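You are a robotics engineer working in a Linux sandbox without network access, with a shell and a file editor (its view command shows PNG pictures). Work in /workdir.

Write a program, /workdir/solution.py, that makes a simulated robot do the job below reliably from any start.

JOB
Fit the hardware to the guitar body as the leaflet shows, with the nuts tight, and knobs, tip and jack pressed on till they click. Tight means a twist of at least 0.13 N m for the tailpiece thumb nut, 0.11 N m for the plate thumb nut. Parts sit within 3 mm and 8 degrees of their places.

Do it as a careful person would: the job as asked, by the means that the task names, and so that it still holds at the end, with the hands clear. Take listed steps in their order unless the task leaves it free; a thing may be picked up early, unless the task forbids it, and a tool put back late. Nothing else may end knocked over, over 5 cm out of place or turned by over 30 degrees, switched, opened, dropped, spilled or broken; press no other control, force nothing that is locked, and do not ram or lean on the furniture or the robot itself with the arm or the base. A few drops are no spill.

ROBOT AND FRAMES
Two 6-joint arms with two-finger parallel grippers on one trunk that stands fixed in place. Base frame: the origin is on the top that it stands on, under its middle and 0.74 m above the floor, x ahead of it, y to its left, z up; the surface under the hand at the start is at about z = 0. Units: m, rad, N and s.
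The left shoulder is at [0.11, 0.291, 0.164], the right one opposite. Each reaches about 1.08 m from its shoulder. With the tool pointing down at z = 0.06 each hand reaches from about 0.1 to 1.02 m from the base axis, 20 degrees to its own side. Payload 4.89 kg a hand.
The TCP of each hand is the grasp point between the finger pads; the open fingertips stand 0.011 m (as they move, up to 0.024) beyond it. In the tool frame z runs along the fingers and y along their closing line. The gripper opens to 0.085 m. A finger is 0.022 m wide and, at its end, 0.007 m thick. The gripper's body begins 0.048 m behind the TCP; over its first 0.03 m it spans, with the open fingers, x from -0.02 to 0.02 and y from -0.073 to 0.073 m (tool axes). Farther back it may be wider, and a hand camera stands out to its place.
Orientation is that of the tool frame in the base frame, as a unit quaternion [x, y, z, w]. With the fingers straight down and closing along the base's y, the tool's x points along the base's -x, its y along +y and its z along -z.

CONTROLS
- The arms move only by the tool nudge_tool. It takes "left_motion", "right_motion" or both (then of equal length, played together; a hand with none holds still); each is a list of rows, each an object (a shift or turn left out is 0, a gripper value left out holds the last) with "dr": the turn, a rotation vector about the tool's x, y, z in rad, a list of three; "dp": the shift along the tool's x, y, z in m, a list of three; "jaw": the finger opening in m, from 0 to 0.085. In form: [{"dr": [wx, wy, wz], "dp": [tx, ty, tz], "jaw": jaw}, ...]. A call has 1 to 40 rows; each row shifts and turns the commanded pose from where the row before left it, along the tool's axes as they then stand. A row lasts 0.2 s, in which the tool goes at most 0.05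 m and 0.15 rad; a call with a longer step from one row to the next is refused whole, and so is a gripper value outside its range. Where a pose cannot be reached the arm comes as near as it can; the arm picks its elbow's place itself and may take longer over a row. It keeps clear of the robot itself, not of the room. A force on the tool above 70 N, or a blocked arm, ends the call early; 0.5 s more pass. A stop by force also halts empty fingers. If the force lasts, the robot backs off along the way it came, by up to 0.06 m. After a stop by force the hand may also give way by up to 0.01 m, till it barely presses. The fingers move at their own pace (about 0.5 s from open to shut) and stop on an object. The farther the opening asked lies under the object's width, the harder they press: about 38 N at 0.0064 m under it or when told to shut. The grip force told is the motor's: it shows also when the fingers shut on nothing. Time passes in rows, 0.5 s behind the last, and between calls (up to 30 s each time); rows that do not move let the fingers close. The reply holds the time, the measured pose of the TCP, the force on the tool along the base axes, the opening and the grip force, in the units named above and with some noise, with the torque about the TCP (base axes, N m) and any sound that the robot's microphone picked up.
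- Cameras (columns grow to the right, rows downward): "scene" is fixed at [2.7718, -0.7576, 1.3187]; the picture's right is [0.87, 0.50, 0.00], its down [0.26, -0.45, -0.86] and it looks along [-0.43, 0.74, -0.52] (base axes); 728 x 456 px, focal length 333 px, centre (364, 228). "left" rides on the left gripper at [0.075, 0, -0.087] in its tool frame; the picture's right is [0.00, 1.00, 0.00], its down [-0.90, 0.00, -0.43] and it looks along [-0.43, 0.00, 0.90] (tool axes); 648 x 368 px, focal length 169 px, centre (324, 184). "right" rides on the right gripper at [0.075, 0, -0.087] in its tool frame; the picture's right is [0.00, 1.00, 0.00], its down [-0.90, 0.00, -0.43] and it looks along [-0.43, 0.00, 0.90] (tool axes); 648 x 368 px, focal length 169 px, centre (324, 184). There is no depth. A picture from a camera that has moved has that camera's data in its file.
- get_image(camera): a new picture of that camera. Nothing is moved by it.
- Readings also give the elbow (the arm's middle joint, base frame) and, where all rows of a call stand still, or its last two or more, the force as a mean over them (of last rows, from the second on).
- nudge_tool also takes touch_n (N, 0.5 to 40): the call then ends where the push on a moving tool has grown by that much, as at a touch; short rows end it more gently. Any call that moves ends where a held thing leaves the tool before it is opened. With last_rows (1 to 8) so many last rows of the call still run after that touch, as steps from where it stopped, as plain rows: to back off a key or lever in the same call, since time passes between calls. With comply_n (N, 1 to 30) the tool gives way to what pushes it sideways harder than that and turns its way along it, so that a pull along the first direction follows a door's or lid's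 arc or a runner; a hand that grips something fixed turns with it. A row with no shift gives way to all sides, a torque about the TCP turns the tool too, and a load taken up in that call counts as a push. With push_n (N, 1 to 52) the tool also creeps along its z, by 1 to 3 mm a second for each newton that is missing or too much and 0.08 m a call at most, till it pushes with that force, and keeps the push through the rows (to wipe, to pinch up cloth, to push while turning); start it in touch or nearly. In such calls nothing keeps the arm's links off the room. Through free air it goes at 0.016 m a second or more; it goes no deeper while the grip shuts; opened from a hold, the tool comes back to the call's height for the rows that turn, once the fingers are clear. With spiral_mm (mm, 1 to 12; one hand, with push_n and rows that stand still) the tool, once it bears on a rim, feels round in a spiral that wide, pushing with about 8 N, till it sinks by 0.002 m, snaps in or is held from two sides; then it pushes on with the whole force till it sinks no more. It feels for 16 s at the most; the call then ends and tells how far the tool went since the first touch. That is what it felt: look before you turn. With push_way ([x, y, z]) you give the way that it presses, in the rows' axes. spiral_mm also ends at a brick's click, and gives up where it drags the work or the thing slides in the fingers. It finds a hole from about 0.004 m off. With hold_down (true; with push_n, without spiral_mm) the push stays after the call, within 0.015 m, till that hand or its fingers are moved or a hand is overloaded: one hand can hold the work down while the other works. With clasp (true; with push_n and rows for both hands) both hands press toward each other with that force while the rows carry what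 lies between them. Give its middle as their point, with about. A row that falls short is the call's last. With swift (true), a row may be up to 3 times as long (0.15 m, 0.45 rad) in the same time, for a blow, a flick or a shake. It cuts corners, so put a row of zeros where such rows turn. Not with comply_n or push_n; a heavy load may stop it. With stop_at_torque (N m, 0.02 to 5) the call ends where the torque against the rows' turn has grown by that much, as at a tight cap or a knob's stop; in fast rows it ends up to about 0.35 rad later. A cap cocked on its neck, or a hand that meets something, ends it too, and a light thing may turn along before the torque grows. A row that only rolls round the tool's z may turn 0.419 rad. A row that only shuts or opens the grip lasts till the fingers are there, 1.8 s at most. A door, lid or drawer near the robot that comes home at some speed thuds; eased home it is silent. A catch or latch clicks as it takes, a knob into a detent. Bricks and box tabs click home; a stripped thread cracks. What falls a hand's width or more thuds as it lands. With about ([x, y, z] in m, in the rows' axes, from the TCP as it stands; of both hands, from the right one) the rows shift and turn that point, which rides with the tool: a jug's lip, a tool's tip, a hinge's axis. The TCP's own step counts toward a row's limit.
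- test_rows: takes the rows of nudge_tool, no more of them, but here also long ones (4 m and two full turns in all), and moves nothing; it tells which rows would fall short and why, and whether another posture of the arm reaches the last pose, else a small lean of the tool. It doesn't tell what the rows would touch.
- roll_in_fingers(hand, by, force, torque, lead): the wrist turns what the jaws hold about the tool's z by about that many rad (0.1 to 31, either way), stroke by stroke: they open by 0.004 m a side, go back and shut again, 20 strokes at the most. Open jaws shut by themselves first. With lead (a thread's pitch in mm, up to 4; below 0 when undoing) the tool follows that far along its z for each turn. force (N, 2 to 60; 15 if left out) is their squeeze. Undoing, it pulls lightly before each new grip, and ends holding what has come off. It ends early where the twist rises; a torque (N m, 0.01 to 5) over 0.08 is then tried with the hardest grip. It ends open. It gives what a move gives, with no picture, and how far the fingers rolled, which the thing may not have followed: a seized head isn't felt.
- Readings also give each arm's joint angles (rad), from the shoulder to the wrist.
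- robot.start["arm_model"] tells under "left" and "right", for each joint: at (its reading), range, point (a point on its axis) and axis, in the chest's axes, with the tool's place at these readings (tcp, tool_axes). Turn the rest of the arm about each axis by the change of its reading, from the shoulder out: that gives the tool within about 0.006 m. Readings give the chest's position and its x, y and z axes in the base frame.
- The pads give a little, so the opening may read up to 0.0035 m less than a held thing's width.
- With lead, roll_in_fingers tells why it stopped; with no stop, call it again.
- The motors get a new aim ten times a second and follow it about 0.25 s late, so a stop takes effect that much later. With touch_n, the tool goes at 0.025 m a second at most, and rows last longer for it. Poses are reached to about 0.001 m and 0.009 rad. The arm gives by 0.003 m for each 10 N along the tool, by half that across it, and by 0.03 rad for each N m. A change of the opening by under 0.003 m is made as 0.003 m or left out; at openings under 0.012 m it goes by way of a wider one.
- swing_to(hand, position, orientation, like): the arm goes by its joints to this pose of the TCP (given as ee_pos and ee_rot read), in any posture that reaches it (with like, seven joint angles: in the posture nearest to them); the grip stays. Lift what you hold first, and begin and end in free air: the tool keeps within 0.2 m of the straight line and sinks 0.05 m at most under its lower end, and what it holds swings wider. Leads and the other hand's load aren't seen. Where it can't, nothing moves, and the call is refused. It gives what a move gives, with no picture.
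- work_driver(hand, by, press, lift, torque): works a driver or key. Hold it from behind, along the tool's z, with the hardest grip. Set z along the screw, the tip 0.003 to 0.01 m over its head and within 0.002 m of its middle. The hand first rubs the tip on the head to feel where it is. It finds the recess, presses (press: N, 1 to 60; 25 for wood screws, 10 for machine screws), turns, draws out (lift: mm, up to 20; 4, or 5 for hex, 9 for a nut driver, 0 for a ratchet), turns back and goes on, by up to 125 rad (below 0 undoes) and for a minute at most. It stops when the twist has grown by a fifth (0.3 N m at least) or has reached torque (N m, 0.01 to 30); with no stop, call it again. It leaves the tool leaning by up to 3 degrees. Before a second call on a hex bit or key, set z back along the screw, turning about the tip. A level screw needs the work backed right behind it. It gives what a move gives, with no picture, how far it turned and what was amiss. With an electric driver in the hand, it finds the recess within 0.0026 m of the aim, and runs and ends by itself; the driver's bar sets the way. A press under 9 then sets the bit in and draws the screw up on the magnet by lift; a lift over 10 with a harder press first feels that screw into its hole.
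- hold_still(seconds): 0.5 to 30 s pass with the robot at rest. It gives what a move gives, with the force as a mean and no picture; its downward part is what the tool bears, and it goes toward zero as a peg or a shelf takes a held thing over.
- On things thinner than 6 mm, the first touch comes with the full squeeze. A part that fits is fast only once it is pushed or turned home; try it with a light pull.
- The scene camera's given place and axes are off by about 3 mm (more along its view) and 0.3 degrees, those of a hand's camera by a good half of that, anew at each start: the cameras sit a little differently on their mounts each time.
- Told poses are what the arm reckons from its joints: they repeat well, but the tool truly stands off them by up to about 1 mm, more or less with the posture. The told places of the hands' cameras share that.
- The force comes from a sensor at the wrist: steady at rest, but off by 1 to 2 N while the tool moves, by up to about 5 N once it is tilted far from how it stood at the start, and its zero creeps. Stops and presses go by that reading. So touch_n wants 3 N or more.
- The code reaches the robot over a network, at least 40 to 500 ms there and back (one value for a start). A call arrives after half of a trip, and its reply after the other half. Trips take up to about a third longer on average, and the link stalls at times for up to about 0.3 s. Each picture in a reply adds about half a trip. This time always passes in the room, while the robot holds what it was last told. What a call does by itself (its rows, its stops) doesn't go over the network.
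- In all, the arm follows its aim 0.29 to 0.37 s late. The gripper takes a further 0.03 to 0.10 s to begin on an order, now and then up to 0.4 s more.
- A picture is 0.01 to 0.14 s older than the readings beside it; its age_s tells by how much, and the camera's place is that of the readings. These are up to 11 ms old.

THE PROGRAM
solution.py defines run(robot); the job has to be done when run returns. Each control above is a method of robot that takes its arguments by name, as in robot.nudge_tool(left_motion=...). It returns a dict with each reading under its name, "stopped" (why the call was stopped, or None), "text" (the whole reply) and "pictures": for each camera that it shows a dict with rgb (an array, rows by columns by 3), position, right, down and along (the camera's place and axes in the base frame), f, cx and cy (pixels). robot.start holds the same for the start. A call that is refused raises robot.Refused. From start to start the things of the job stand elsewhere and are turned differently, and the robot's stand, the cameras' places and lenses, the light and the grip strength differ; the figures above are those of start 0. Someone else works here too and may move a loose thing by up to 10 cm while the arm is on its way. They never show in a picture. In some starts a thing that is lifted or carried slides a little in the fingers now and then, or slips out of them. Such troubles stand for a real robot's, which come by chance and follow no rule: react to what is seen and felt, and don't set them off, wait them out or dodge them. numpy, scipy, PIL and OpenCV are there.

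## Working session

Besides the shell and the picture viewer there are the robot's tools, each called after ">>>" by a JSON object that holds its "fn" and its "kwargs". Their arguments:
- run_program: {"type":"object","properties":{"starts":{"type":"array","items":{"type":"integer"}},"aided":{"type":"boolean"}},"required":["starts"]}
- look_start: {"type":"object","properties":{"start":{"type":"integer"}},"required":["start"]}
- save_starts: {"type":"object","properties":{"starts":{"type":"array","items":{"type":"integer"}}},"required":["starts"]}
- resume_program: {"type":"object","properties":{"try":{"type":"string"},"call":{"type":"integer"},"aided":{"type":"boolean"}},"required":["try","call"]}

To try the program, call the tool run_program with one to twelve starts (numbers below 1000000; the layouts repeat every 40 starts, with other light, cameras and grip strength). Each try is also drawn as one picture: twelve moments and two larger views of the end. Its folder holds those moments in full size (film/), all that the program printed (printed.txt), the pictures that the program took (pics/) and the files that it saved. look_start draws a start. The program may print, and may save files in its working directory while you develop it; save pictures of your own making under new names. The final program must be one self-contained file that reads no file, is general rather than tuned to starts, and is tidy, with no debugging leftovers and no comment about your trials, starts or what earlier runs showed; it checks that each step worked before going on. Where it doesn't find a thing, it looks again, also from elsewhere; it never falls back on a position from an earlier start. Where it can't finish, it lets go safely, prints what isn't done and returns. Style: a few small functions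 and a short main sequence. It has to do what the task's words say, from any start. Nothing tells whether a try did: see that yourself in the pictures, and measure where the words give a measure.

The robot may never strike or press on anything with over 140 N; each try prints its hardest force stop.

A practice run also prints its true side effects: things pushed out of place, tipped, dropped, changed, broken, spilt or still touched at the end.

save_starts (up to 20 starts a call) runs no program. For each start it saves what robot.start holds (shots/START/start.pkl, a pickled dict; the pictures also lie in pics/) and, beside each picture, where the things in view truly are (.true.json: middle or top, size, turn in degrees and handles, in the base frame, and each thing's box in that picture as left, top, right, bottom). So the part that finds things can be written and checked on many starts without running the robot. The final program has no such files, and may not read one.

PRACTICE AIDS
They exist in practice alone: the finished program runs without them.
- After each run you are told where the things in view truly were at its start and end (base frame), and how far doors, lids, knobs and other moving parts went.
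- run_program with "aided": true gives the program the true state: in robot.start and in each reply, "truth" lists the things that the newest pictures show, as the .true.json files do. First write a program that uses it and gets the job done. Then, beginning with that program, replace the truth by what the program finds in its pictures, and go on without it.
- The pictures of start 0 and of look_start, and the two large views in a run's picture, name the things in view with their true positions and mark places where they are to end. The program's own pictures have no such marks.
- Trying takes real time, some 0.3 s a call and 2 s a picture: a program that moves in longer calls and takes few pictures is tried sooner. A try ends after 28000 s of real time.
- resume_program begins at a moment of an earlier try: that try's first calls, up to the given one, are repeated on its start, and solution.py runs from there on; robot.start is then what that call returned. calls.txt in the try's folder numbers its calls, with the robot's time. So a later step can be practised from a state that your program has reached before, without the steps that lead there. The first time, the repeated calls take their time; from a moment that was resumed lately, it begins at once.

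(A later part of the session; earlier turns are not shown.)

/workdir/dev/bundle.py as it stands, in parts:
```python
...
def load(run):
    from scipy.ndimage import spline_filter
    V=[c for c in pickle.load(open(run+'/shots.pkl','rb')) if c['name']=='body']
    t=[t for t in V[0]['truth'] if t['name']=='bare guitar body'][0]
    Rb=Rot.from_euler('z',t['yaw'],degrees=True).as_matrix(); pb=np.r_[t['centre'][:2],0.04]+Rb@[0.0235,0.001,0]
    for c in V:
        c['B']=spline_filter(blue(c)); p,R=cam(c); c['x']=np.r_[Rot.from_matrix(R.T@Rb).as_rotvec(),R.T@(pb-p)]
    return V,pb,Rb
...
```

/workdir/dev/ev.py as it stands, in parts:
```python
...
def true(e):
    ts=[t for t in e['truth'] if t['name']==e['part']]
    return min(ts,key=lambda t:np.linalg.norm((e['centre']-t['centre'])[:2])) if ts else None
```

```bash
cd /workdir; cat src/f_find.py
```

```text
# ---------------------------------------------------------------- finding a part

LOOK_Z = {'left': 0.09, 'right': 0.13}
SURVEY_Z = {'left': 0.16, 'right': 0.2}
FAINT, DOUBTFUL, SURE = 0.16, 0.22, 0.42     # scores of a sighting


def near(point, others, distance=0.014):
    return sum(np.linalg.norm((point - other)[:2]) < distance for other in others)


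def arm_for(bench, point):
    left = point[1] > bench.body.p[1] - 0.2 and can_reach(bench.left, pointing_down([point[0] + 0.01, point[1], 0.04]), ASIDE)
    return bench.left if left or point[1] > bench.body.p[1] + 0.1 else bench.right


def look_height(bench, arm, point):
    return max(LOOK_Z[arm.side], 0.125 * (bench.floors(point).max() > BOARD_TOP))


def is_loose(bench, part, pose):
    """Whether a part could lie at a pose: not within the body, a fitted part or the leaflet, nor in the air."""
    face = pose.p + part.face(pose.R)
    ground, (ahead, aside, _) = bench.ground(face), bench.leaflet.inv() @ pose.p
    return (np.median(face[:, 2] - ground) > 3.5 * MM and part.foot(pose) < ground.max() + 0.027
            and ahead > (0.148 if abs(aside) < LEAFLET_HALF else 0.05))


def survey(bench, centre, xs, ys):
    """Views from above, on a grid round a centre."""
    arm, views = arm_for(bench, centre), []
    z = SURVEY_Z[arm.side] + BODY_TOP * (min(bench.floors(centre)) > 0 and arm is bench.left)
    for x, y in [(x, y) for row, y in enumerate(ys) for x in xs[::(-1) ** row]]:
        with suppress(Trouble):
            views.append(bench.view(arm, *bench.choose(arm, [[above(centre + [x, y, 0], z, yaw)] for yaw in (0, 1.5, -1.5)])))
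    return views


def sightings(bench, part, views, centre, half, emptied=()):
    """Rough poses of what looks like the part in an area, the likeliest first."""
    floors = [0, BOARD_TOP] + [CAVITY_FLOOR, BODY_TOP, BODY_TOP + 0.012] * int(abs(centre[1] - bench.body.p[1]) < 0.33)
    known, poses = list(emptied), []
    for _, pose in spot(part, views, centre, half, floors)[:200] if views else []:
        if not near(pose.p, known) and is_loose(bench, part, pose):
            known.append(pose.p)
            poses.append(pose)
    return poses[:10 if part is JACK else 5]


def home_side(part):
    """How far to the left of the body the board lies on which a part is laid out."""
    return -0.38 if part in (CREAM_PICKUP, BLACK_PICKUP, RING, TAILPIECE, BRIDGE) else 0.35


def overview(bench, part):
    """Views from high up of the way that a part will be carried, each with its arm and pose."""
    views = []
    for side in (0, 0.77 * home_side(part)):
        point = np.array([0.58, bench.body.p[1] + side, 0])
        arm = arm_for(bench, point)
        pose, = bench.choose(arm, [[above(point, 0.26, yaw)] for yaw in (np.pi / 2, -np.pi / 2, 0)])
        views.append((arm, pose, bench.view(arm, pose)))
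    return views


def arrivals(bench, part):
    """Rough poses of what has turned up since the overview, told by edges that were not there; the biggest first."""
    def edges(view):
        plan = view.plan(cv2.GaussianBlur(view.colours, (0, 0), 0.8), places) * [1, 1.7, 1.7]
        return np.linalg.norm(np.gradient(plan, axis=(0, 1)), axis=(0, 3))

    blobs = []
    for arm, pose, old in bench.overview:
        places = grid([*old.camera.p[:2], 0.012], 0.28, 0.2, 2 * MM)
        places[..., 2] += BODY_TOP * (bench.ground(places) > 0)
        before = cv2.dilate(np.nan_to_num(edges(old), nan=9), np.ones((5, 5)))
        fresh = edges(bench.view(arm, *bench.choose(arm, [[pose]]))) > 1.2 * before + 0.035
        count, labels = cv2.connectedComponents(cv2.dilate(np.uint8(fresh), np.ones((round(part.size[1] / (2 * MM)),) * 2)))
        blobs += [places[fresh & (labels == label)] for label in range(1, count)]
    poses = []
    for points in sorted((points for points in blobs if len(points) > 4), key=len, reverse=True):
        middle, (x, y, _) = (points.min(axis=0) + points.max(axis=0)) / 2, np.linalg.eigh(np.cov(points.T))[1][:, -1]
        poses.append(part.standing(level(middle, np.arctan2(y, x)), bench.ground(middle)))
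    return [pose for pose in poses if is_loose(bench, part, pose)][:4]


def traces(bench, part, last):
    """The place where a part was last, and then the places that have changed."""
    yield last
    bench.track_body()
    bench.arrivals = arrivals(bench, part)
    yield from bench.arrivals


def candidates(bench, part, last):
    """Groups of rough poses at which to look for a part: by its traces, round them, where it is laid out, everywhere.
    With each goes the score that makes it needless to look further."""
    home = home_side(part)
    if last:
        yield traces(bench, part, last), DOUBTFUL
        yield sightings(bench, part, survey(bench, last.p, (-0.05, 0.05), (-0.06, 0.06)), last.p, (0.14, 0.16)), DOUBTFUL
    if home in bench.surveys:
        yield sightings(bench, part, *bench.surveys[home], (0.29, 0.21), bench.emptied), SURE
    for side in (home, 0, 1.5 * home, -home):
        if side != home:
            bench.track_body()
        centre = np.array([0.56, bench.body.p[1] + side, 0])
        bench.surveys[side] = survey(bench, centre, (-0.18, -0.02, 0.14), (-0.075, 0.075)), centre
        yield sightings(bench, part, *bench.surveys[side], (0.29, 0.21)), DOUBTFUL


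def hidden(bench, point, pose):
    """Whether the body's side hides the ground round a point from the camera of a hand at a pose."""
    rays = np.linspace(grid(point * [1, 1, 0], 8 * MM, 8 * MM, 8 * MM), pose @ CAMERA, 50)
    return bench.ground(point) == 0 and np.any(bench.ground(rays) > rays[..., 2] + 5 * MM)


def view_pair(bench, arm, point, yaw, shift):
    """Two views from either side of a point, with the pictures' long side along yaw if the place allows that."""
    yaws = [a for turn in (2, 1, 3, 0) for a in sorted(wrap(yaw + turn * np.pi / 4 + np.array([0, np.pi])), key=abs)]
    options = [[above(point, look_height(bench, arm, point), a) @ Pose(0.01 * X + side * shift) for side in (1, -1)] for a in yaws]
    options.sort(key=lambda poses: sum(hidden(bench, point, pose) for pose in poses))
    return [bench.view(arm, pose) for pose in bench.choose(arm, options)]


def credit(bench, part, score, pose):
    """How far a sighting is believed: more where something has turned up; less if it lies in a cavity, in something
    else or on its twin, or if grasps keep failing."""
    core = pose @ np.vstack([0.7 * piece + 0.3 * piece.mean(axis=0) for piece in part.pieces])
    new = near(pose.p, [arrival.p for arrival in bench.arrivals], 0.008 + part.size[0] / 4) > 0
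    doubts = ((0.4, bench.ground(pose.p) > 0 and pose.p[2] < BODY_TOP),
              (1.5, np.mean(bench.ground(core) > core[:, 2] + 2 * MM) > 0.1),
              (2, near(pose.p, [bench.body @ seat.home.p for seat in bench.fitted if seat.part is part], 0.01)),
              (1, misses_at(bench, part, pose) > 5))
    return (score + 0.17 * new) * is_loose(bench, part, pose) / (1 + sum(weight * doubt for weight, doubt in doubts))


def misses_at(bench, part, pose):
    return near(pose.p, [grip.p for grip in bench.misses], part.size[0] / 2 + 0.015)


def best_loose(bench, part, views, rough):
    """The best score and pose of a loose part near a rough pose."""
    floors = bench.floors(rough.p)
    own = min(part.foot(rough), floors.max() + 0.015)
    floors = np.append(floors, own) if abs(floors - own).min() > 3 * MM else floors
    if part.round and floors.max() == BOARD_TOP and rough in bench.arrivals:
        floors = np.append(floors, BOARD_TOP + 0.0137)      # it may have landed on the loose control plate
    results = [(credit(bench, part, score, pose), pose) for score, pose in recognise(part, views, rough.p, floors)]
    return max(results, key=lambda result: result[0], default=(0, rough))


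def inspect(bench, part, rough):
    """Looks closely at a place. Returns the score and pose of the part that lies there, and the views."""
    arm, score, pose, views = arm_for(bench, rough.p), 0, rough, []
    with suppress(Trouble):
        views += view_pair(bench, arm, rough.p, np.pi / 2 if part.round else rough.yaw, mm(25, 50, 0))
        score, pose = best_loose(bench, part, views, rough)
        if score > 0.12 and part.rolls(pose.R):
            views += view_pair(bench, arm, pose.p, np.arctan2(pose.R[1, 2], pose.R[0, 2]), mm(0, 110, 0))
            score, pose = best_loose(bench, part, views, pose)
    for lookalike in LOOKALIKES.get(part, []):
        if FAINT < score and (score < 0.7 or pose.R[2, 2] < 0):
            other, there = best_loose(bench, lookalike, views, pose)
            score *= other < 1.15 * score or not near(there.p, [pose.p], 0.02)
    return score, pose, views


def clutter(bench, part, pose, views):
    """A function that tells, from 0 to 1, how far the colour at points round a part differs from that of the bare ground.
    On the body it is not needed: what stands there is known."""
    frame = footing(part, pose)[0].inv()
    half = abs(frame @ pose @ part.corners).max(axis=0)

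    def survey_points(points):
        points = points * [1, 1, 0] + (part.foot(pose) + 5 * MM) * Z
        return np.array([view.plan(view.colours, points) for view in views]), (abs(frame @ points) - half)[:, :2].max(axis=1)

    colours, gaps = survey_points(grid(pose.p, 0.1, 0.1, 2 * MM).reshape(-1, 3))
    bare = np.nanmedian(colours[:, abs(gaps - 7 * MM) < 4 * MM], axis=(0, 1))

    def oddness(points):
        colours, gaps = survey_points(points.reshape(-1, 3))
        odd = np.fmin.reduce(np.linalg.norm((colours - bare) * [0.7, 2.5, 2.5], axis=2))
        return np.nan_to_num(np.clip((odd - 0.4) / 0.3, 0, 1)) * (gaps > MM) * (bench.ground(pose.p) == 0)

    return oddness


def find(bench, part, last):
    """The pose of a loose part of this kind, or None. A doubtful sighting is taken only if there is no better."""
    best, bench.arrivals = (FAINT, None, []), []
    for group, enough in candidates(bench, part, last):
        for rough in group:
            best = max(best, inspect(bench, part, rough), key=lambda result: result[0])
            if best[0] > SURE:
                break
        if best[0] > enough:
            break
    _, pose, views = best
    if pose:
        bench.clutter = clutter(bench, part, pose, views)
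        if part in NUTS and last and near(pose.p, [last.p], 0.03) and pose.R[:, 2] @ last.R[:, 2] < -0.5:
            return pose @ Pose(R=rot(np.pi * X))
    return pose


def floor_under(bench, part, pose):
    return min(bench.floors(pose.p), key=lambda z: abs(pose.p[2] - part.under(np.eye(3)) - z))


def measure(bench, part, pose):
    """The exact pose of a part that stands on the level, from a view from straight above."""
    pose = part.standing(pose, floor_under(bench, part, pose))
    yaws = [0, 1, -1] if part.round else sorted(wrap(pose.yaw + np.array([1, -1]) * np.pi / 2), key=abs)
    options = [[above(pose.p, look_height(bench, bench.left, pose.p), yaw)] for yaw in yaws]
    score, pose = fit(part, [bench.view(bench.left, *bench.choose(bench.left, options))], pose)
    if score < FAINT:
        raise Trouble(f'the {part.name} is no longer where it was seen')
    return pose
```

```bash
cd /workdir; cat src/g_hold.py
```

```text
# ---------------------------------------------------------------- handling a part

class Grip(Pose):
    """A tool pose at which the fingers reach down by depth from a point of a frame, on either side of a width.

    They still hold if they stop short by spare, which leaves them at least the depth least.
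    """

    def __init__(self, frame, top, depth, width, lean=0.0, least=3.5 * MM):
        pose = frame @ Pose(top - depth * Z, rot(-lean * Y) @ DOWN) @ Pose(-finger_tips(width) * Z)
        super().__init__(pose.p, pose.R)
        self.width, self.spare = width, max(depth - least, 1.5 * MM)

    def fingers(self, gap):
        """Points on the ends and the backs of fingers that come down with this gap on either side."""
        section = mm((1, 0), (4, 0), (7, 0)).tolist() + (mm((5, 0), (8.5, 0), (16, 25), (28, 43)) + [gap, 0]).tolist()
        return self @ [[[x, side * (self.width / 2 + out), finger_tips(self.width) - up]
                        for x in np.linspace(-0.012, 0.012, 7) for side in (-1, 1)] for out, up in section]


def plain_grip(part, frame):
    return Grip(frame, part.top * Z, part.depth, part.size[1])


def footing(part, pose):
    """Frames that lie square with a part, with z up and x along it. A plate that leans much is taken by its upper edge."""
    if not part.round:
        turns = [pose.R @ rot(quarter * np.pi / 2 * X) for quarter in range(4)]
        turn, yaws = turns[np.argmax([R[2, 2] + 0.35 * (part is PLATE) * (i % 2) for i, R in enumerate(turns)])], (0, 180)
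    elif not part.rolls(pose.R):
        turn, yaws = np.eye(3), (0, 20, -20, 45, -45, 70, -70, 90)
    else:
        across = unit(np.cross(Z, pose.R[:, 2]))
        turn, yaws = np.column_stack([pose.R[:, 2], across, np.cross(pose.R[:, 2], across)]), (0, 180, 90, -90)
    return [Pose(pose.p, turn @ rot(np.radians(yaw) * Z)) for yaw in yaws]


def blocked(bench, points):
    """How deep some points lie in the body or its fitted parts."""
    return max(0, (bench.ground(points) - points[..., 2]).max())


def hindrance(bench, grip):
    """Below 1 for a grip that only looks crowded; more if it is blocked, or has failed before."""
    missed = near(grip.p, [miss.p for miss in bench.misses if abs(miss.R[:, 1] @ grip.R[:, 1]) > 0.9], 5 * MM)
    fingers = grip.fingers(3.5 * MM)
    return 2 * missed + min(int(2 * blocked(bench, grip.fingers(2.5 * MM)) / grip.spare), 5) + 0.99 * bench.clutter(fingers[1:5]).mean()


def relaying(bench, arm, part, pose):
    """Pairs of tool poses that take a part and lay it on a stage, those that turn it towards upright first.

    A round part is taken with the hand leaning a little and put down with the hand almost level. A long one is taken
    by its upper edge and put down on its lower edge, past the point at which it topples.
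    """
    at_tail = arm is bench.left and not near(pose.p, [bench.body @ TAIL_STAGE.p], 0.04)
    either_way, turning, plain = part.symmetric and part not in NUTS, [], []
    for frame in footing(part, pose):
        held = frame.inv() @ pose
        corners, up = held @ part.corners, held.R[:, 2]
        high, (length, width, height) = corners.max(axis=0), np.ptp(corners, axis=0)
        top, least = high - [length / 2, width / 2, 0], height / 2 + 2 * MM if part.rolls(pose.R) else 3.5 * MM
        offsets = np.array([0, -1, 1]) * max(0.36 * length, 8 * MM)

        def laid(grip, stage, turn):
            return [grip, bench.body @ stage @ Pose(-(corners @ turn[2]).min() * Z, turn) @ frame.inv() @ grip]

        spans = [(0, width)] + [(side * 0.0215, 0.007) for side in (-1, 1) if part is RING and up[2] > 0.7]
        for x, (y, span) in product(offsets, spans):
            grip = Grip(frame, top + [x, y, 0], part.depth if up[2] > 0.9 else min(height - 2 * MM, 0.02), span, 0, least)
            plain.append(laid(grip, TAIL_STAGE if at_tail else NECK_STAGE, rot((at_tail and not part.round) * -np.pi / 2 * Z)))
        if arm is bench.right or up[2] > 0.7:
            continue
        if not part.round:
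            turns = [rot(np.radians(55) * Y) @ rot(side * np.pi / 2 * Z) for side in (-1, 1)]
            depth = (4 if height < 0.02 else 7) * MM
            edge = corners[corners[:, 2] > high[2] - 0.8 * depth, 1]
            for x in offsets:
                grip = Grip(frame, [x, (edge.min() + edge.max()) / 2, high[2]], depth, np.ptp(edge))
                turning += [laid(grip, TAIL_STAGE, turn) for turn in turns if turn[2] @ up > -0.7 or either_way]
        elif abs(up[1]) < 0.7 and (up[0] < 0.7 or either_way):
            grip = Grip(frame, high - [12 * MM, width / 2, 0], height - 4 * MM, width, np.radians(15), least)
            turning += [laid(grip, TAIL_STAGE, rot(yaw * Z) @ rot(np.pi / 2 * Y)) for yaw in np.radians([-10, -25, -40])]
    options = (sorted(turning, key=lambda poses: abs(arm.wrist_turn(poses[1])) > 1.6)
               + sorted(plain, key=lambda poses: max(abs(arm.wrist_turn(p)) for p in poses) > 2))
    return sorted(options, key=lambda poses: hindrance(bench, poses[0]) // 0.12)


def close_on(bench, arm, grip):
    """Feels down round a part and closes the fingers on it."""
    gap = min((7 * MM if grip.width > 0.03 else 5 * MM, 2.5 * MM), key=lambda gap: blocked(bench, grip.fingers(gap)) // MM)
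    bench.travel(arm, grip @ Pose(-(0.028 + blocked(bench, grip.fingers(gap))) * Z), jaw=grip.width + 2 * gap)
    if arm.touch(grip, 0, way=grip.R[:, 2]) < grip.spare:
        if arm.stopped:
            arm.go(arm.aim + 1.3 * MM * Z)
        arm.jaw(grip.width - 9 * MM)
    if not arm.holding or not -3.5 * MM < arm.opening - grip.width < 1.8 * MM:
        give_up(bench, arm, grip, 'the fingers did not close on a part')


def give_up(bench, arm, grip, why):
    bench.misses.append(grip)
    release(arm)
    raise Trouble(why)


def pick_up(bench, arm, grip, part, pose):
    """Lifts a part, unless it is stuck. Returns the tool's pose as it took hold."""
    close_on(bench, arm, grip)
    taken, arm.load = arm.pose, grip.inv() @ pose @ np.outer([-0.5, 0.5], part.size[0] * X)
    arm.follow([arm.aim + 0.016 * Z], step=4 * MM, touch_n=12)
    if arm.stopped and arm.holding:
        arm.go(taken)
    if arm.pose.p[2] < taken.p[2] + 5 * MM or not arm.holding:
        give_up(bench, arm, grip, 'a part did not come up with the fingers')
    bench.emptied.append(pose.p)
    bench.misses = [miss for miss in bench.misses if not near(miss.p, [pose.p], 0.05)]
    bench.left.fastened = False
    return taken


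def release(arm):
    if arm.holding:
        arm.jaw(arm.opening + 0.008)
    arm.rise()


def put_down(bench, arm, goal):
    """Lowers a part till it touches, and lets it go; from a hand that leans sideways it is left to topple."""
    bench.travel(arm, goal + 0.025 * Z)
    arm.touch(goal, 0.05)
    if abs(goal.R[2, 1]) > 0.7:
        arm.go(arm.aim + 1.2 * MM * Z, jaw=arm.opening + 3.5 * MM)
        arm.go(arm.aim + unit(goal.R[:, 2] * [-1, -1, 0]) * 0.03, step=3 * MM, jaw=arm.opening)
    release(arm)


def relay(bench, part, pose):
    """Moves a part to a stage, upright or nearer to upright than it was. Returns where it should lie now."""
    arm = arm_for(bench, pose.p)
    take, put = bench.choose(arm, relaying(bench, arm, part, pose))
    pick_up(bench, arm, take, part, pose)
    put_down(bench, arm, put)
    pose = put @ take.inv() @ pose
    return pose.at_height(BODY_TOP + part.under(pose.R))


def hemmed_in(bench, part, pose):
    """Whether grasps keep failing at a part's place, or none is free."""
    best, _ = relaying(bench, arm_for(bench, pose.p), part, pose)[0]
    return misses_at(bench, part, pose) % 3 == 2 or hindrance(bench, best) >= 2 and misses_at(bench, part, pose) % 3 == 0


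def drag(bench, part, pose):
    """Presses shut fingertips on a part and draws it to where there is more room. Returns where it should lie now."""
    arm, frame, foot = arm_for(bench, pose.p), footing(part, pose)[0], part.foot(pose)
    half = abs(frame.inv() @ pose @ part.corners).max(axis=0)[:2]
    area, margin = (frame @ grid(0, *half + more, 3 * MM) for more in (-MM, 12 * MM))

    def crowded(points):
        ground = bench.ground(points)
        return np.maximum(bench.clutter(points), ((ground > foot + 3 * MM) | (ground < foot - 0.025)).ravel()).mean()

    shifts = [way * rot(angle * Z) @ X for way in (0.012, 0.025, 0.045) for angle in frame.yaw + np.arange(12) * np.pi / 6]
    costs = [crowded(area + shift / 2) + crowded(area + shift) + crowded(margin + shift) + 2 * np.linalg.norm(shift) for shift in shifts]
    options = []
    for piece, turn, x, y in product(part.pieces, (0, np.pi / 2), mm(0, -8, 8), mm(0, -4, 4)):
        corners = pose @ piece
        top = [*corners.mean(axis=0)[:2], corners[:, 2].max()]
        tips = Grip(level(top, wrap(2 * (frame.yaw + turn)) / 2), np.array([x, y, 0]), 0, 0)
        ends = tips.fingers(0)
        own = hindrance(bench, tips) + 5 * np.hypot(x, y)
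        options += [(own + cost + 300 * blocked(bench, np.linspace(ends, ends + shift, 4)), [tips, tips + shift])
                    for shift, cost in zip(shifts, costs)]
    tips, end = bench.choose(arm, [poses for _, poses in sorted(options, key=lambda option: option[0])[:40]])
    bench.travel(arm, tips + 0.025 * Z, jaw=0)
    if abs(arm.touch(tips, 0.008)) < 0.007:
        arm.follow([arm.aim + (end.p - tips.p)], step=2 * MM, push_n=4)
    arm.rise(0.05)
    return pose + (arm.pose.p - tips.p) * [1, 1, 0]


def shove_body(bench, point, out):
    """Slides the body by three centimetres, with shut fingers that push on its side at a point that faces out."""
    arm, tips = arm_for(bench, point), point + (finger_tips(0) - 8 * MM) * Z
    yaws = sorted(wrap(np.arctan2(out[1], out[0]) + np.array([0, np.pi])), key=abs)
    begin, end = bench.choose(arm, [[pointing_down(tips + way * out, yaw) for way in (0.016, -0.019)] for yaw in yaws])
    bench.travel(arm, begin + 0.025 * Z, jaw=0)
    if arm.touch(begin, 0) < 4 * MM:
        arm.touch(end, 0, way=-out, force=35)
        arm.go(arm.aim + 3 * MM * out)
    arm.rise(0.05)
    bench.overview = []
    bench.track_body()


def make_room(bench, part, pose):
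    """Parts a part from what hems it in. Returns where it should lie now."""
    rim = bench.outline.moved(bench.body)
    gaps = np.linalg.norm((rim.points - pose.p)[:, :2], axis=1)
    bench.misses.append(pose)
    if bench.ground(pose.p) > 0 or gaps.min() > 0.02 + part.size[1] / 2:
        return drag(bench, part, pose)
    shove_body(bench, rim.points[gaps.argmin()], np.cross(rim.ways[gaps.argmin()], Z))
    return pose


def let_go(bench):
    """Lays down whatever a hand still holds, and returns its place."""
    for arm, stage in ((bench.left, TAIL_STAGE @ level(0 * Z, -np.pi / 2)), (bench.right, NECK_STAGE)):
        if arm.holding:
            arm.rise()
            if arm is bench.left:
                bench.track_body()
            place = bench.body @ stage
            put_down(bench, arm, pointing_down(place.p + 0.045 * Z, place.yaw))
            return place + 0.01 * Z
```

```bash
cd /workdir; cat src/h_fit.py; cat dev/tail.py; cat dev/drops.py; cat build.py
```

```text
# ---------------------------------------------------------------- fitting

PATIENCE = 1600     # seconds for one part


def stands_ready(bench, part, pose):
    """Whether the left hand can fit a part from where it is."""
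    upright = part.standing(pose, floor_under(bench, part, pose))
    return (arm_for(bench, pose.p) is bench.left and abs(pose.p[2] - upright.p[2]) < 5 * MM
            and pose.R[2, 2] > 0.9 and max(abs(pose.R[2] * part.size)[:2]) < 6 * MM
            and any(hindrance(bench, plain_grip(part, frame)) < 1 for frame in footing(part, upright)))


def hover(bench, seat, put):
    """Brings the hand over a pose in the body's frame, and sees to it that the body is still where it was."""
    bench.travel(bench.left, (bench.body @ put).at_height(TRAVEL_Z))
    body, share = bench.match_body(bench.left.look())
    if share < 0.5 or np.linalg.norm(body @ put.p - bench.body @ put.p) > 2 * MM:
        bench.track_body()
        bench.travel(bench.left, (bench.body @ put).at_height(TRAVEL_Z))
    bench.left.settle(bench.body @ put + (seat.rise + 8 * MM) * Z)


def insert(bench, seat, pose):
    """Takes a part that stands upright, lowers it onto its seat and lets it go. Returns where it should lie now."""
    arm, part = bench.left, seat.part
    pose = measure(bench, part, pose)
    options = [[plain_grip(part, frame), plain_grip(part, bench.body @ seat.landing @ level(0 * Z, turn))]
               for frame in footing(part, pose) for turn in ([frame.yaw - pose.yaw] if part is PLATE else [0, np.pi])]
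    options.sort(key=lambda poses: (hindrance(bench, poses[0]) // 0.04, sum(abs(arm.wrist_turn(p)) > 2 for p in poses)))
    take, put = bench.choose(arm, options)
    put = bench.body.inv() @ put @ Pose((take.inv() @ pick_up(bench, arm, take, part, pose).p) * [1, 0, 1])
    hover(bench, seat, put)
    put = bench.body @ put
    short = arm.touch(put, 3 * MM)
    if MM < short < seat.rise - 1.5 * MM and arm.holding:
        short = arm.touch(put, 3 * MM, force=10)
    allowed = np.clip(seat.rise - 3 * MM, 1.5 * MM, 8 * MM)
    if short > allowed and arm.holding:
        arm.push(10, 3, spiral_mm=3)
        allowed = 8 * MM if arm.stopped else allowed
    if arm.holding and arm.pose.p[2] - put.p[2] > allowed:
        raise Trouble(f'the {part.name} did not go onto its seat')
    release(arm)
    return bench.body @ seat.landing


def feel_top(bench, seat, forces=()):
    """How far the part on a seat stands above its home, at the worse of its ends, after presses with these forces."""
    bench.track_body()
    home = bench.body @ seat.home
    return max((bench.feel(home @ [x, 0, seat.part.top], home.yaw, forces) for x in {-seat.probe, seat.probe}), key=abs)


def press(bench, seat, proud):
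    """Presses a part harder and harder till it clicks."""
    feel_top(bench, seat, (15, 25, 35, 45, 52))


def screw(bench, seat, proud):
    """Runs a nut down its stud till it is tight, and tries it with a twist. One that is upside down only slides down."""
    arm, place, down = bench.left, bench.body @ seat.home + proud * Z, proud < 1.5 * MM
    close_on(bench, arm, plain_grip(seat.part, level(place.p)))
    lowest = arm.pose.p[2] - proud + MM
    for turn in [12] if down else [31] * 6:
        arm.take(arm.robot.roll_in_fingers(hand='left', by=turn, torque=0.2, lead=0.8))
        stopped = arm.stopped
        arm.go(pointing_down([*arm.pose.p[:2], max(arm.pose.p[2], lowest)], twist_and_lean(arm.pose.R @ DOWN)[0]))
        if stopped:
            arm.jaw(0)
            arm.nudge([{'dr': [0, 0, 0.05]}] * 6, stop_at_torque=0.15)
            arm.fastened = bool(arm.stopped)
            if arm.fastened:
                break
    release(arm)
    if down and not arm.fastened:
        raise Trouble(f'the {seat.part.name} does not take the thread', place @ Pose(R=rot(np.pi * X)))


class Seat:
    """Where a part goes, from measures in mm in the body's frame.

    Its top ends at the height top. It meets the rim of its seat, goes on freely by rise, and is then fastened over the
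    way drive. Its height is felt at the distance probe to either side.
    """

    def __init__(self, part, u, v, yaw, top, rise, drive=0, fasten=None, probe=0):
        self.part, self.fasten = part, fasten
        self.rise, self.drive, self.probe = mm(rise, drive, probe)
        self.home = level(mm(u, v, top) - part.top * Z, np.radians(yaw))
        self.landing = self.home + self.drive * Z


SEATS = [Seat(CREAM_PICKUP, -86, 0, 90, 12.4, 15.6),
         Seat(BLACK_PICKUP, 0, 0, 90, 12.4, 15.6),
         *(Seat(RING, u, 0, 90, 8.2, 12.4, probe=56) for u in (0, -86)),
         *(Seat(COLLAR, 46, v, 90, 8.2, 21, probe=15) for v in (-37, 37)),
         Seat(TAILPIECE, 96, 0, 90, 16.2, 22.5),
         Seat(BRIDGE, 46, 0, 90, 22, 13),
         *(Seat(TAIL_NUT, 96, v, 90, 27.5, 3.5, 5.7, screw) for v in (-41, 41)),
         Seat(JACK, 151.1, -75.2, 90, 9.4, 6.2, 4.9, press),
         Seat(PLATE, 76, 97, 180, 2.7, 11, probe=91.5),
         *(Seat(PLATE_NUT, u, 97, 0, 12.8, 3.4, 4.8, screw) for u in (0, 152)),
         Seat(TIP, 29, 97, 0, 24.6, 5.5, 5.8, press),
         *(Seat(KNOB, u, 97, 0, 22.6, 11, 1.3, press) for u in (56, 88, 120))]


def make_fast(bench, seat):
    """Feels for the part on its seat, and fastens it if it lies there. Returns whether it is home and fast."""
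    proud = feel_top(bench, seat)
    if proud > seat.drive + 1.3 * MM:
        proud = feel_top(bench, seat, [12])
    if seat.fasten and not bench.left.fastened and -1.3 * MM < proud < seat.drive + 1.5 * MM:
        seat.fasten(bench, seat, proud)
        proud = feel_top(bench, seat)
    return abs(proud) < 1.3 * MM and (bench.left.fastened or not seat.fasten)


def fit_part(bench, seat):
    """Finds, fits and checks one part, and goes on from where it is if that fails."""
    part, last, troubles, began = seat.part, None, 0, bench.left.time
    bench.overview, bench.misses, bench.left.fastened = [], [], False
    while troubles < 12 and max(bench.left.time, bench.right.time) < began + PATIENCE:
        try:
            if troubles:
                last = let_go(bench) or last
                bench.track_body()
            bench.overview = bench.overview or overview(bench, part)
            if last and last.R[2, 2] > 0 and near(last.p, [bench.body @ seat.home.p]) and make_fast(bench, seat):
                return bench.note(bench.fitted + [seat])
            last = find(bench, part, last)
            if not last:
                break
            if hemmed_in(bench, part, last):
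                last = make_room(bench, part, last)
            elif troubles % 4 < 3 and stands_ready(bench, part, last):
                last = insert(bench, seat, last)
            else:
                last = relay(bench, part, last)
            troubles = 0
        except Trouble as trouble:
            print(f'Trying again: {trouble}.')
            last, troubles = trouble.place or last, troubles + 1
    raise Trouble(f'the {part.name} could not be found or fitted')


def check_loose_parts(bench):
    """Feels once more for the parts that nothing holds down, and puts them back if they have been disturbed."""
    for seat in SEATS:
        if seat.part in (CREAM_PICKUP, BLACK_PICKUP, RING, BRIDGE) and not make_fast(bench, seat):
            bench.note([other for other in bench.fitted if other is not seat])
            fit_part(bench, seat)


def tidy_up(bench):
    let_go(bench)
    if bench.leaflet:
        bench.slide_leaflet(bench.leaflet_home)
    bench.rest(bench.left)
    bench.rest(bench.right)


def run(robot):
    bench = Bench(robot)
    try:
        bench.prepare()
        for seat in SEATS:
            fit_part(bench, seat)
        check_loose_parts(bench)
    except Trouble as trouble:
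        print(f'Stopped: {trouble}.')
    try:
        tidy_up(bench)
    except Trouble as trouble:
        print(f'Not tidied up: {trouble}.')
    missing = [seat.part.name for seat in SEATS if seat not in bench.fitted]
    print(f'Not fitted: {", ".join(missing)}.' if missing else 'All parts are fitted and checked.')


# ================================================================ development only
import pickle, re, traceback, time, warnings
warnings.simplefilter('ignore')
np.set_printoptions(suppress=True,precision=4,linewidth=220)
def short(t):
    t=t.replace("\n"," ")
    t=re.sub(r'stopped in row (\d+) \(\w+ hand\): the force on the tool changed by as much as was asked.*',r'TOUCH r\1',t)
    t=re.sub(r'stopped in row (\d+) \(\w+ hand\): the force on the tool passed its limit at (\d+) N.*',r'FORCE \2 r\1',t)
    return t
class Timeout(Exception): pass
class SeatTimeout(Exception): pass
LIMIT,SEAT_LIMIT,DROP_P=4500,800,0
class Spy:
    def __init__(s,robot):
        s.robot=robot; s.start=robot.start; s.Refused=robot.Refused; s.truth=[]; s.log=open('log.txt','w'); s.n=0; s.t=0; s.events=[]
    def __getattr__(s,name):
        def f(**k):
            if s.t>LIMIT: raise Timeout
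            if s.t>s.seat_t+SEAT_LIMIT: s.seat_t=s.t; raise SeatTimeout
            forced=name=='nudge_tool' and s.inject(k)
            r=getattr(s.robot,name)(**k); s.n+=1
            if name!='get_image': s.r=r
            if forced: r=dict(r,stopped='FORCED: the held thing left the tool')
            if name=='get_image': s.truth=r.get('truth') or []; print(s.n,'picture',k['camera'],file=s.log)
            else:
                s.t=r['time']; h=k.get('hand') or ('right' if 'right_motion' in k else 'left')
                extra=[l for l in r['text'].split('\n') if l and not l.startswith(('time','left_','right_','chest','left joints','right joints'))]
                R=Rotation.from_quat(r[h+'_ee_rot']).as_matrix(); tw,le=twist_and_lean(R@DOWN)
                opts={a:(round(b,3) if isinstance(b,float) else b) for a,b in k.items() if not a.endswith('motion') and a not in('hand','like','position','orientation')}
                print(s.n,f"t{r['time']:.0f}",name[:5],h[0],(np.array(r[h+'_ee_pos'])*1e3).round(1),f'{np.degrees(tw):.1f}',*([np.degrees(le[:2]).round(1)] if np.abs(le).max()>0.008 else []),'f',np.array(r[h+'_contact_force']),*(['tq',np.array(r[h+'_torque'])] if np.abs(r[h+'_torque']).max()>0.35 or name!='nudge_tool' else []),f"w{r[h+'_width']*1e3:.1f} g{r[h+'_grip_force']:.0f}",opts or '',short(r['stopped'] or ''),[short(e) for e in extra if not e.startswith(('stops so far','stopped in row'))] or '',file=s.log,flush=True)
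            return r
        return f
    seat_t=0; drops=0; r=None
    def inject(s,k):
        if len(k)!=1 or not s.r or s.drops>=2: return False
        (key,rows),=k.items(); h=key[:-7]; w=s.r[h+'_width']
        if s.r[h+'_grip_force']<8 or w<0.0055 or len(rows)<5 or any('jaw' in r for r in rows) or sum(np.linalg.norm(r.get('dp',[0,0,0])) for r in rows)<0.12 or RNG.random()>DROP_P: return False
        i=RNG.integers(1,len(rows)); rows=rows[:i+2]; rows[i]['jaw']=min(w+0.012,0.085); k[key]=rows; s.drops+=1
        return True
    def say(s,*a): print('#',s.n,*a,file=s.log,flush=True)
def patch(owner,name,after=None,before=None):
    f=owner[name] if isinstance(owner,dict) else getattr(owner,name)
    def g(*a,**k):
        c=before(*a,**k) if before else None
        try: r=f(*a,**k)
        except Trouble as e:
            if not getattr(e,'told',0): e.told=1; S.say('TROUBLE',e,(arm_place(e) if e.place else ''))
            raise
        if after: after(r,c,*a,**k)
        return r
    owner.__setitem__(name,g) if isinstance(owner,dict) else setattr(owner,name,g)
def arm_place(e): return (e.place.p*1e3).round()
def vs_truth(part,p):
    ts=[t for t in S.truth if t['name']==part.name]
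    if not ts or p is None: return ''
    t=min(ts,key=lambda t:np.linalg.norm(p.p-t['centre'])); return f"e{((p.p-t['centre'])*1e3).round()} tt{t['tilt']}"
def tilt(p): return round(np.degrees(np.arccos(np.clip(p.R[2,2],-1,1))))
def on_look(v,c,arm): v.n=S.n; v.info=(S.n+1,arm.side,arm.mount.p,arm.mount.R,arm.balance.copy(),arm.zero)
def on_recognise(r,c,part,views,centre,floors): S.last=(r,floors)
def on_best(r,c,b,part,views,rough):
    sc,p=r; al,floors=S.last
    S.events.append(dict(part=part.name,views=[v.info for v in views],centre=rough.p,floors=floors,score=sc,pose=p and (p.p,p.R),truth=S.truth,body=(b.body.p,b.body.R),fitted=len(b.fitted)))
    other=p and max([s for s,q in al if q.R[:,2]@p.R[:,2]<0.7 or (part is PLATE and q.R[:,0]@p.R[:,0]<0)],default=0)
    S.say('see',len(S.events)-1,f'{sc:.2f}',*([f'/{other:.2f}',((b.body.inv()@p.p)*1e3).round(),'tilt',tilt(p),np.round(getattr(p,'why',0),1) if sc<0.42 else '',vs_truth(part,p)] if p else []))
def on_sight(r,c,b,part,views,centre,half,*a):
    S.sights.append(dict(part=part.name,views=[v.info for v in views],centre=centre,half=half,poses=[(p.p,p.R) for p in r],body=(b.body.p,b.body.R),fitted=len(b.fitted),truth=[t for v in views for t in v.truth if t['name']==part.name]))
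    ts=[t for v in views for t in v.truth if t['name']==part.name]
    S.say('sight',len(S.sights)-1,''.join('+' if any(np.linalg.norm((p.p-t['centre'])[:2])<0.02 for t in ts) else '-' for p in r))
def on_track(r,old,bench):
    d=(bench.body.p-old.p)[:2]*1e3
    if np.abs(d).max()>2.0: S.say('body moved',d.round(1),round(np.degrees(bench.body.yaw-old.yaw),2))
def on_match(r,c,b,v):
    if b.left.holding: S.say('check',round(r[1],2),((r[0].p-b.body.p)[:2]*1e3).round(1))
def on_look2(v,c,arm): on_look(v,c,arm); v.truth=S.truth
def dump(*a): pickle.dump(S.events,open('events.pkl','wb')); pickle.dump(S.sights,open('sights.pkl','wb'))
G=globals()
patch(Arm,'look',on_look2)
patch(Arm,'touch',lambda r,c,arm,goal,*a,**k:S.say('touch',round(r*1e3,1)))
patch(Arm,'push',lambda r,c,arm,f,*a,**k:S.say('spiral' if k else 'push',f,((arm.pose.p-c.p)*1e3).round(1),'found' if k and arm.stopped else ''),lambda arm,*a,**k:arm.pose)
patch(Bench,'track_body',on_track,lambda b:b.body)
patch(Bench,'match_body',on_match)
patch(Bench,'slide_leaflet',lambda r,c,b,g:c is b.leaflet or S.say('leaflet',(c.p[:2]*1e3).round(),'->',(b.leaflet.p[:2]*1e3).round()),lambda b,g:b.leaflet)
patch(Bench,'prepare',lambda r,c,b:S.say('prepared',b.body.p,'zero',round(b.left.zero*1e3,2),'mount',(b.left.mount.p*1e3).round(1),(b.right.mount.p*1e3).round(1)))
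patch(Bench,'seat_camera',lambda r,c,b,arm,v:S.say('seat',arm.side[0],r,((b.body.p-c.p)*1e3).round(1)),lambda b,*a:b.body)
patch(G,'recognise',on_recognise)
patch(G,'best_loose',on_best)
patch(G,'sightings',on_sight)
patch(G,'arrivals',lambda r,c,b,part:S.say('arrivals',*[((b.body.inv()@p.p)*1e3).round()[:2] for p in r],vs_truth(part,r[0]) if r else ''))
patch(G,'measure',lambda r,c,b,part,pose:S.say('measure',round(r.why[0]**2*r.why[1]*(0.5+r.why[2]/(1+r.why[2])),2)))
patch(G,'crossing',lambda r,c,*a:r and S.say('DETOUR',(r[0].p*1e3).round()))
patch(G,'pick_up',lambda r,c,b,arm,g,part,p:S.say('pick',arm.side[0],round(arm.opening*1e3,1),'at',((p.inv()@(g@(finger_tips(g.width)*Z)))*1e3).round(),*([f'h{c:.2f}'] if c>0.05 else [])),lambda b,arm,g,part,p:hindrance(b,g))
patch(G,'drag',lambda r,c,b,part,p:S.say('dragged',((r.p-p.p)*1e3).round()))
patch(G,'shove_body',lambda r,c,*a:S.say('SHOVED'))
patch(G,'relay',lambda r,c,*a:S.say('relaid'))
patch(G,'let_go',lambda r,c,*a:r and S.say('let go'))
patch(G,'insert',lambda r,c,*a:S.say('landed'))
patch(G,'make_fast',lambda r,c,*a:S.say('HOME' if r else 'not home'))
patch(G,'fit_part',dump,lambda b,seat:S.say('=====',SEATS.index(seat),seat.part.name,f't{S.t:.0f}'))
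strict_fit=fit_part
def fit_part(bench,seat):
    S.seat_t=S.t; S.drops=0
    try: strict_fit(bench,seat)
    except (Trouble,SeatTimeout) as t:
        print('GAVE UP',SEATS.index(seat),seat.part.name,type(t).__name__); S.seat_t=S.t; S.drops=9; S.lost.append(seat); dump()
        if seat.part in (PLATE,TAILPIECE) or len(S.lost)>2: raise Timeout
        let_go(bench)
real_check=check_loose_parts
def check_loose_parts(b): S.seat_t=S.t; S.lost or real_check(b)
real_run=run
def run(robot):
    global S,print,RNG; RNG=np.random.default_rng(int(robot.start['pictures']['left']['rgb'].sum())); S=Spy(robot); S.lost=[]; S.sights=[]; import builtins
    print=lambda *a,**k: None if str(a[0]).startswith('Trying') else builtins.print(*a,**k)
    try: real_run(S)
    except Timeout: print('cut short')
    except Exception: print(traceback.format_exc()[-700:])
    finally: dump()
LIMIT,SEAT_LIMIT,DROP_P=4300,800,0.17
import glob,sys
src=''.join(open(f).read() for f in sorted(glob.glob('/workdir/src/*.py')))
open('/workdir/sol.py','w').write(src)
if len(sys.argv)>1:
    extra=''.join(open(f).read() for f in sys.argv[2:])
    open('/workdir/solution.py','w').write(src+(open('/workdir/dev/tail.py').read()+extra if sys.argv[1]=='dev' else ''))
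```

```bash
cd /workdir; ls shots | head -80 | tr '\n' ' '; ls shots/0; ls shots/0/pics; python3 - <<'E'
import json,glob
t=json.load(open(glob.glob('/workdir/shots/0/pics/*scene.true.json')[0]))
for x in (t if isinstance(t,list) else t.get('things',t)): print({k:v for k,v in x.items() if k in('name','centre','size','turn','yaw','top','tilt')})
E
cat dev/sub.py; cat dev/notes.sh; cat dev/t24.py; ls runs | tr '\n' ' '; df -h /workdir | tail -1
```

```text
0 1 10 1003 11 12 120 121 13 14 15 16 160 17 18 19 2 200 21 22 23 24 25 26 27 28 29 3 30 31 32 33 34 35 36 37 38 39 4 40 41 42 43 44 45 46 48 5 50 5012 51 6 777777 8 80 81 82 pics
start.pkl
000_left.json
000_left.png
000_left.true.json
000_right.json
000_right.png
000_right.true.json
000_scene.json
000_scene.png
000_scene.true.json
{'name': 'bare guitar body', 'centre': [0.562, 0.27, 0.034], 'size': [0.454, 0.332, 0.069], 'yaw': 90.0, 'tilt': 0}
{'name': 'cream pickup', 'centre': [0.733, -0.029, 0.023], 'size': [0.035, 0.086, 0.028], 'yaw': 180.0, 'tilt': 0}
{'name': 'pickup ring', 'centre': [0.535, -0.037, 0.013], 'size': [0.05, 0.101, 0.008], 'yaw': 179.0, 'tilt': 0}
{'name': 'black pickup', 'centre': [0.623, -0.038, 0.023], 'size': [0.035, 0.086, 0.028], 'yaw': 179.0, 'tilt': 0}
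{'name': 'pickup ring', 'centre': [0.449, -0.035, 0.013], 'size': [0.05, 0.101, 0.008], 'yaw': 179.0, 'tilt': 0}
{'name': 'guitar bridge', 'centre': [0.718, -0.131, 0.016], 'size': [0.014, 0.092, 0.014], 'yaw': -102.0, 'tilt': 0}
{'name': 'tailpiece', 'centre': [0.529, -0.118, 0.016], 'size': [0.018, 0.106, 0.013], 'yaw': -84.0, 'tilt': 0}
{'name': 'control plate', 'centre': [0.57, 0.558, 0.024], 'size': [0.174, 0.034, 0.03], 'yaw': -180.0, 'tilt': 0}
{'name': 'tailpiece thumb nut', 'centre': [0.704, 0.591, 0.015], 'size': [0.019, 0.019, 0.011], 'yaw': 14.0, 'tilt': 0}
{'name': 'tailpiece thumb nut', 'centre': [0.725, 0.633, 0.015], 'size': [0.019, 0.019, 0.011], 'yaw': 3.0, 'tilt': 0}
{'name': 'barrel jack', 'centre': [0.444, 0.713, 0.02], 'size': [0.021, 0.021, 0.021], 'yaw': 175.0, 'tilt': 0}
{'name': 'plate thumb nut', 'centre': [0.597, 0.622, 0.014], 'size': [0.016, 0.016, 0.01], 'yaw': 90.0, 'tilt': 0}
{'name': 'plate thumb nut', 'centre': [0.563, 0.696, 0.014], 'size': [0.016, 0.016, 0.01], 'yaw': -145.0, 'tilt': 0}
{'name': 'guitar knob', 'centre': [0.558, 0.607, 0.018], 'size': [0.02, 0.02, 0.017], 'yaw': 62.0, 'tilt': 0}
{'name': 'guitar knob', 'centre': [0.641, 0.64, 0.018], 'size': [0.02, 0.02, 0.017], 'yaw': 74.0, 'tilt': 0}
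{'name': 'guitar knob', 'centre': [0.496, 0.634, 0.018], 'size': [0.02, 0.02, 0.017], 'yaw': -9.0, 'tilt': 0}
def sub(f,a,b):
    f='/workdir/src/'+f+'.py'*(not f.endswith('.py'))
    s=open(f).read(); assert s.count(a)==1,(f,a,s.count(a)); open(f,'w').write(s.replace(a,b))
def cut(f,a,b,new):
    "replaces from a up to (not including) b; b=None: to the end"
    f='/workdir/src/'+f+'.py'; s=open(f).read(); assert s.count(a)==1,(f,a,s.count(a)); i=s.index(a); j=s.index(b,i+1) if b else len(s)
    open(f,'w').write(s[:i]+new+s[j:])
#!/bin/bash
# notes.sh run [from_seat] [to_seat]
grep -E "^#|heard|leant|FORCE|left the tool" runs/$1/log.txt | sed -E 's/^([0-9]+) t[0-9]+ nudge ([lr]) (\[[^]]*\]).*left the tool.*/\1 DROP \3/; s/^([0-9]+) t[0-9]+ .*(FORCE [0-9]+).*/\1 \2/; s/^([0-9]+) t[0-9]+ .*(heard[^]]*).*/\1 \2/; s/the left arm did not get there.*left the tool.*/drop/; s/the right arm did not get there.*left the tool.*/drop/; s/^# //; s/  +/ /g; s/\[ /[/g; s/ \]/]/g; s/true tilt/tt/; s/\.( |\])/\1/g' | cut -c1-150 | tr '\n' '|' | sed -E 's/\|[0-9]+ =====/\n=====/g' | awk -v a=${2:--1} -v b=${3:-99} '{n=($1=="=====")?$2:-1; if(n>=a&&n<=b)print}'
# t24.py run:event ... : clutter map, chosen grip, drag plan
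from e7 import *
import time
T=[]
class Stop(Exception): pass
for a in sys.argv[1:]:
    run,i,*k=a.split(':'); e=events(run)[int(i)]; part=BY[e['part']]; t=true(e); r=score(run,e); s,p=r[0]; V=views(run,e)
    b.clutter=clutter(b,part,p,V); b.misses=[]
    arm=arm_for(b,p.p)
    t0=time.process_time(); O=relaying(b,arm,part,p); t1=time.process_time()
    H=[round(float(hindrance(b,o[0])),2) for o in O]
    got={}
    def choose(arm,options): got['o']=options; raise Stop
    b.choose=choose
    try: drag(b,part,p)
    except Stop: pass
    t2=time.process_time()
    tips,end=got['o'][0]
    print(a,part.name,round(s,2),'tilt',round(np.degrees(np.arccos(min(p.R[2,2],1)))),t and t['tilt'],arm.side,'ready',stands_ready(b,part,p),'hemmed',hemmed_in(b,part,p),H[:8],'plain',[round(float(hindrance(b,plain_grip(part,f))),2) for f in footing(part,p)],'drag',((end.p-tips.p)*1e3).round(),f'{t1-t0:.1f}s {t2-t1:.1f}s')
    G=grid(p.p,0.075,0.075,0.5*MM); G[...,2]=part.foot(p)+5*MM
    im=np.nan_to_num(V[0].plan(V[0].rgb,G)); im2=np.nan_to_num(V[1].plan(V[1].rgb,G))
    od=np.vstack([b.clutter(g).reshape(-1,G.shape[1]) for g in np.array_split(G,6)])
    im=np.clip(im,0,255).astype(np.uint8).copy(); im2=np.clip(im2*(1-0.6*od[...,None])+od[...,None]*[150,0,150],0,255).astype(np.uint8).copy()
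    px=lambda q:(int((q[1]-G[0,0,1])/0.0005),int((q[0]-G[0,0,0])/0.0005))
    for q in O[0][0].fingers(3.5*MM)[1:5].reshape(-1,3): cv2.circle(im2,px(q),1,(0,255,0),-1)
    cv2.arrowedLine(im,px(tips.p),px(end.p),(255,0,0),1)
    for q in tips.fingers(0)[:3].reshape(-1,3): cv2.circle(im,px(q),1,(0,255,0),-1)
    cv2.putText(im,a[4:],(2,12),0,0.4,(255,255,0),1)
    T+=[im,im2]
sheet(T)
002_start1 004_start0 005_start0 006_start0 007_start0 008_start0 009_start0 010_start1 010_start10 010_start25 010_start5 011_start0 012_start24 012_start32 012_start33 013_start40 013_start41 013_start72 015_start14 015_start23 015_start25 015_start31 015_start33 015_start34 015_start38 015_start40 015_start41 015_start45 015_start50 015_start51 016_start160 017_start160 018_start160 019_start160 020_start160 021_start0 021_start80 022_start0 023_start0 024_start0 025_start0 026_start0 027_start10 027_start12 027_start14 027_start17 027_start19 027_start22 027_start25 027_start30 027_start36 027_start38 027_start39 027_start5 028_start0 028_start1 028_start10 028_start25 028_start33 028_start5 029_start0 029_start1 029_start10 029_start14 029_start19 029_start25 029_start38 029_start5 030_start1 030_start12 030_start15 030_start17 030_start25 030_start31 030_start33 030_start36 030_start39 030_start5 031_start1 031_start15 031_start17 031_start22 031_start25 031_start30 031_start31 031_start32 031_start33 031_start36 031_start39 031_start5 032_start1 032_start22 032_start31 032_start32 032_start39 032_start52 032_start54 032_start59 032_start63 032_start64 032_start74 032_start78 033_start31 033_start42 033_start43 033_start44 033_start46 033_start48 033_start53 033_start54 033_start56 033_start58 033_start61 033_start78 /dev/vda        252G  3.7G   78G   5% /
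```

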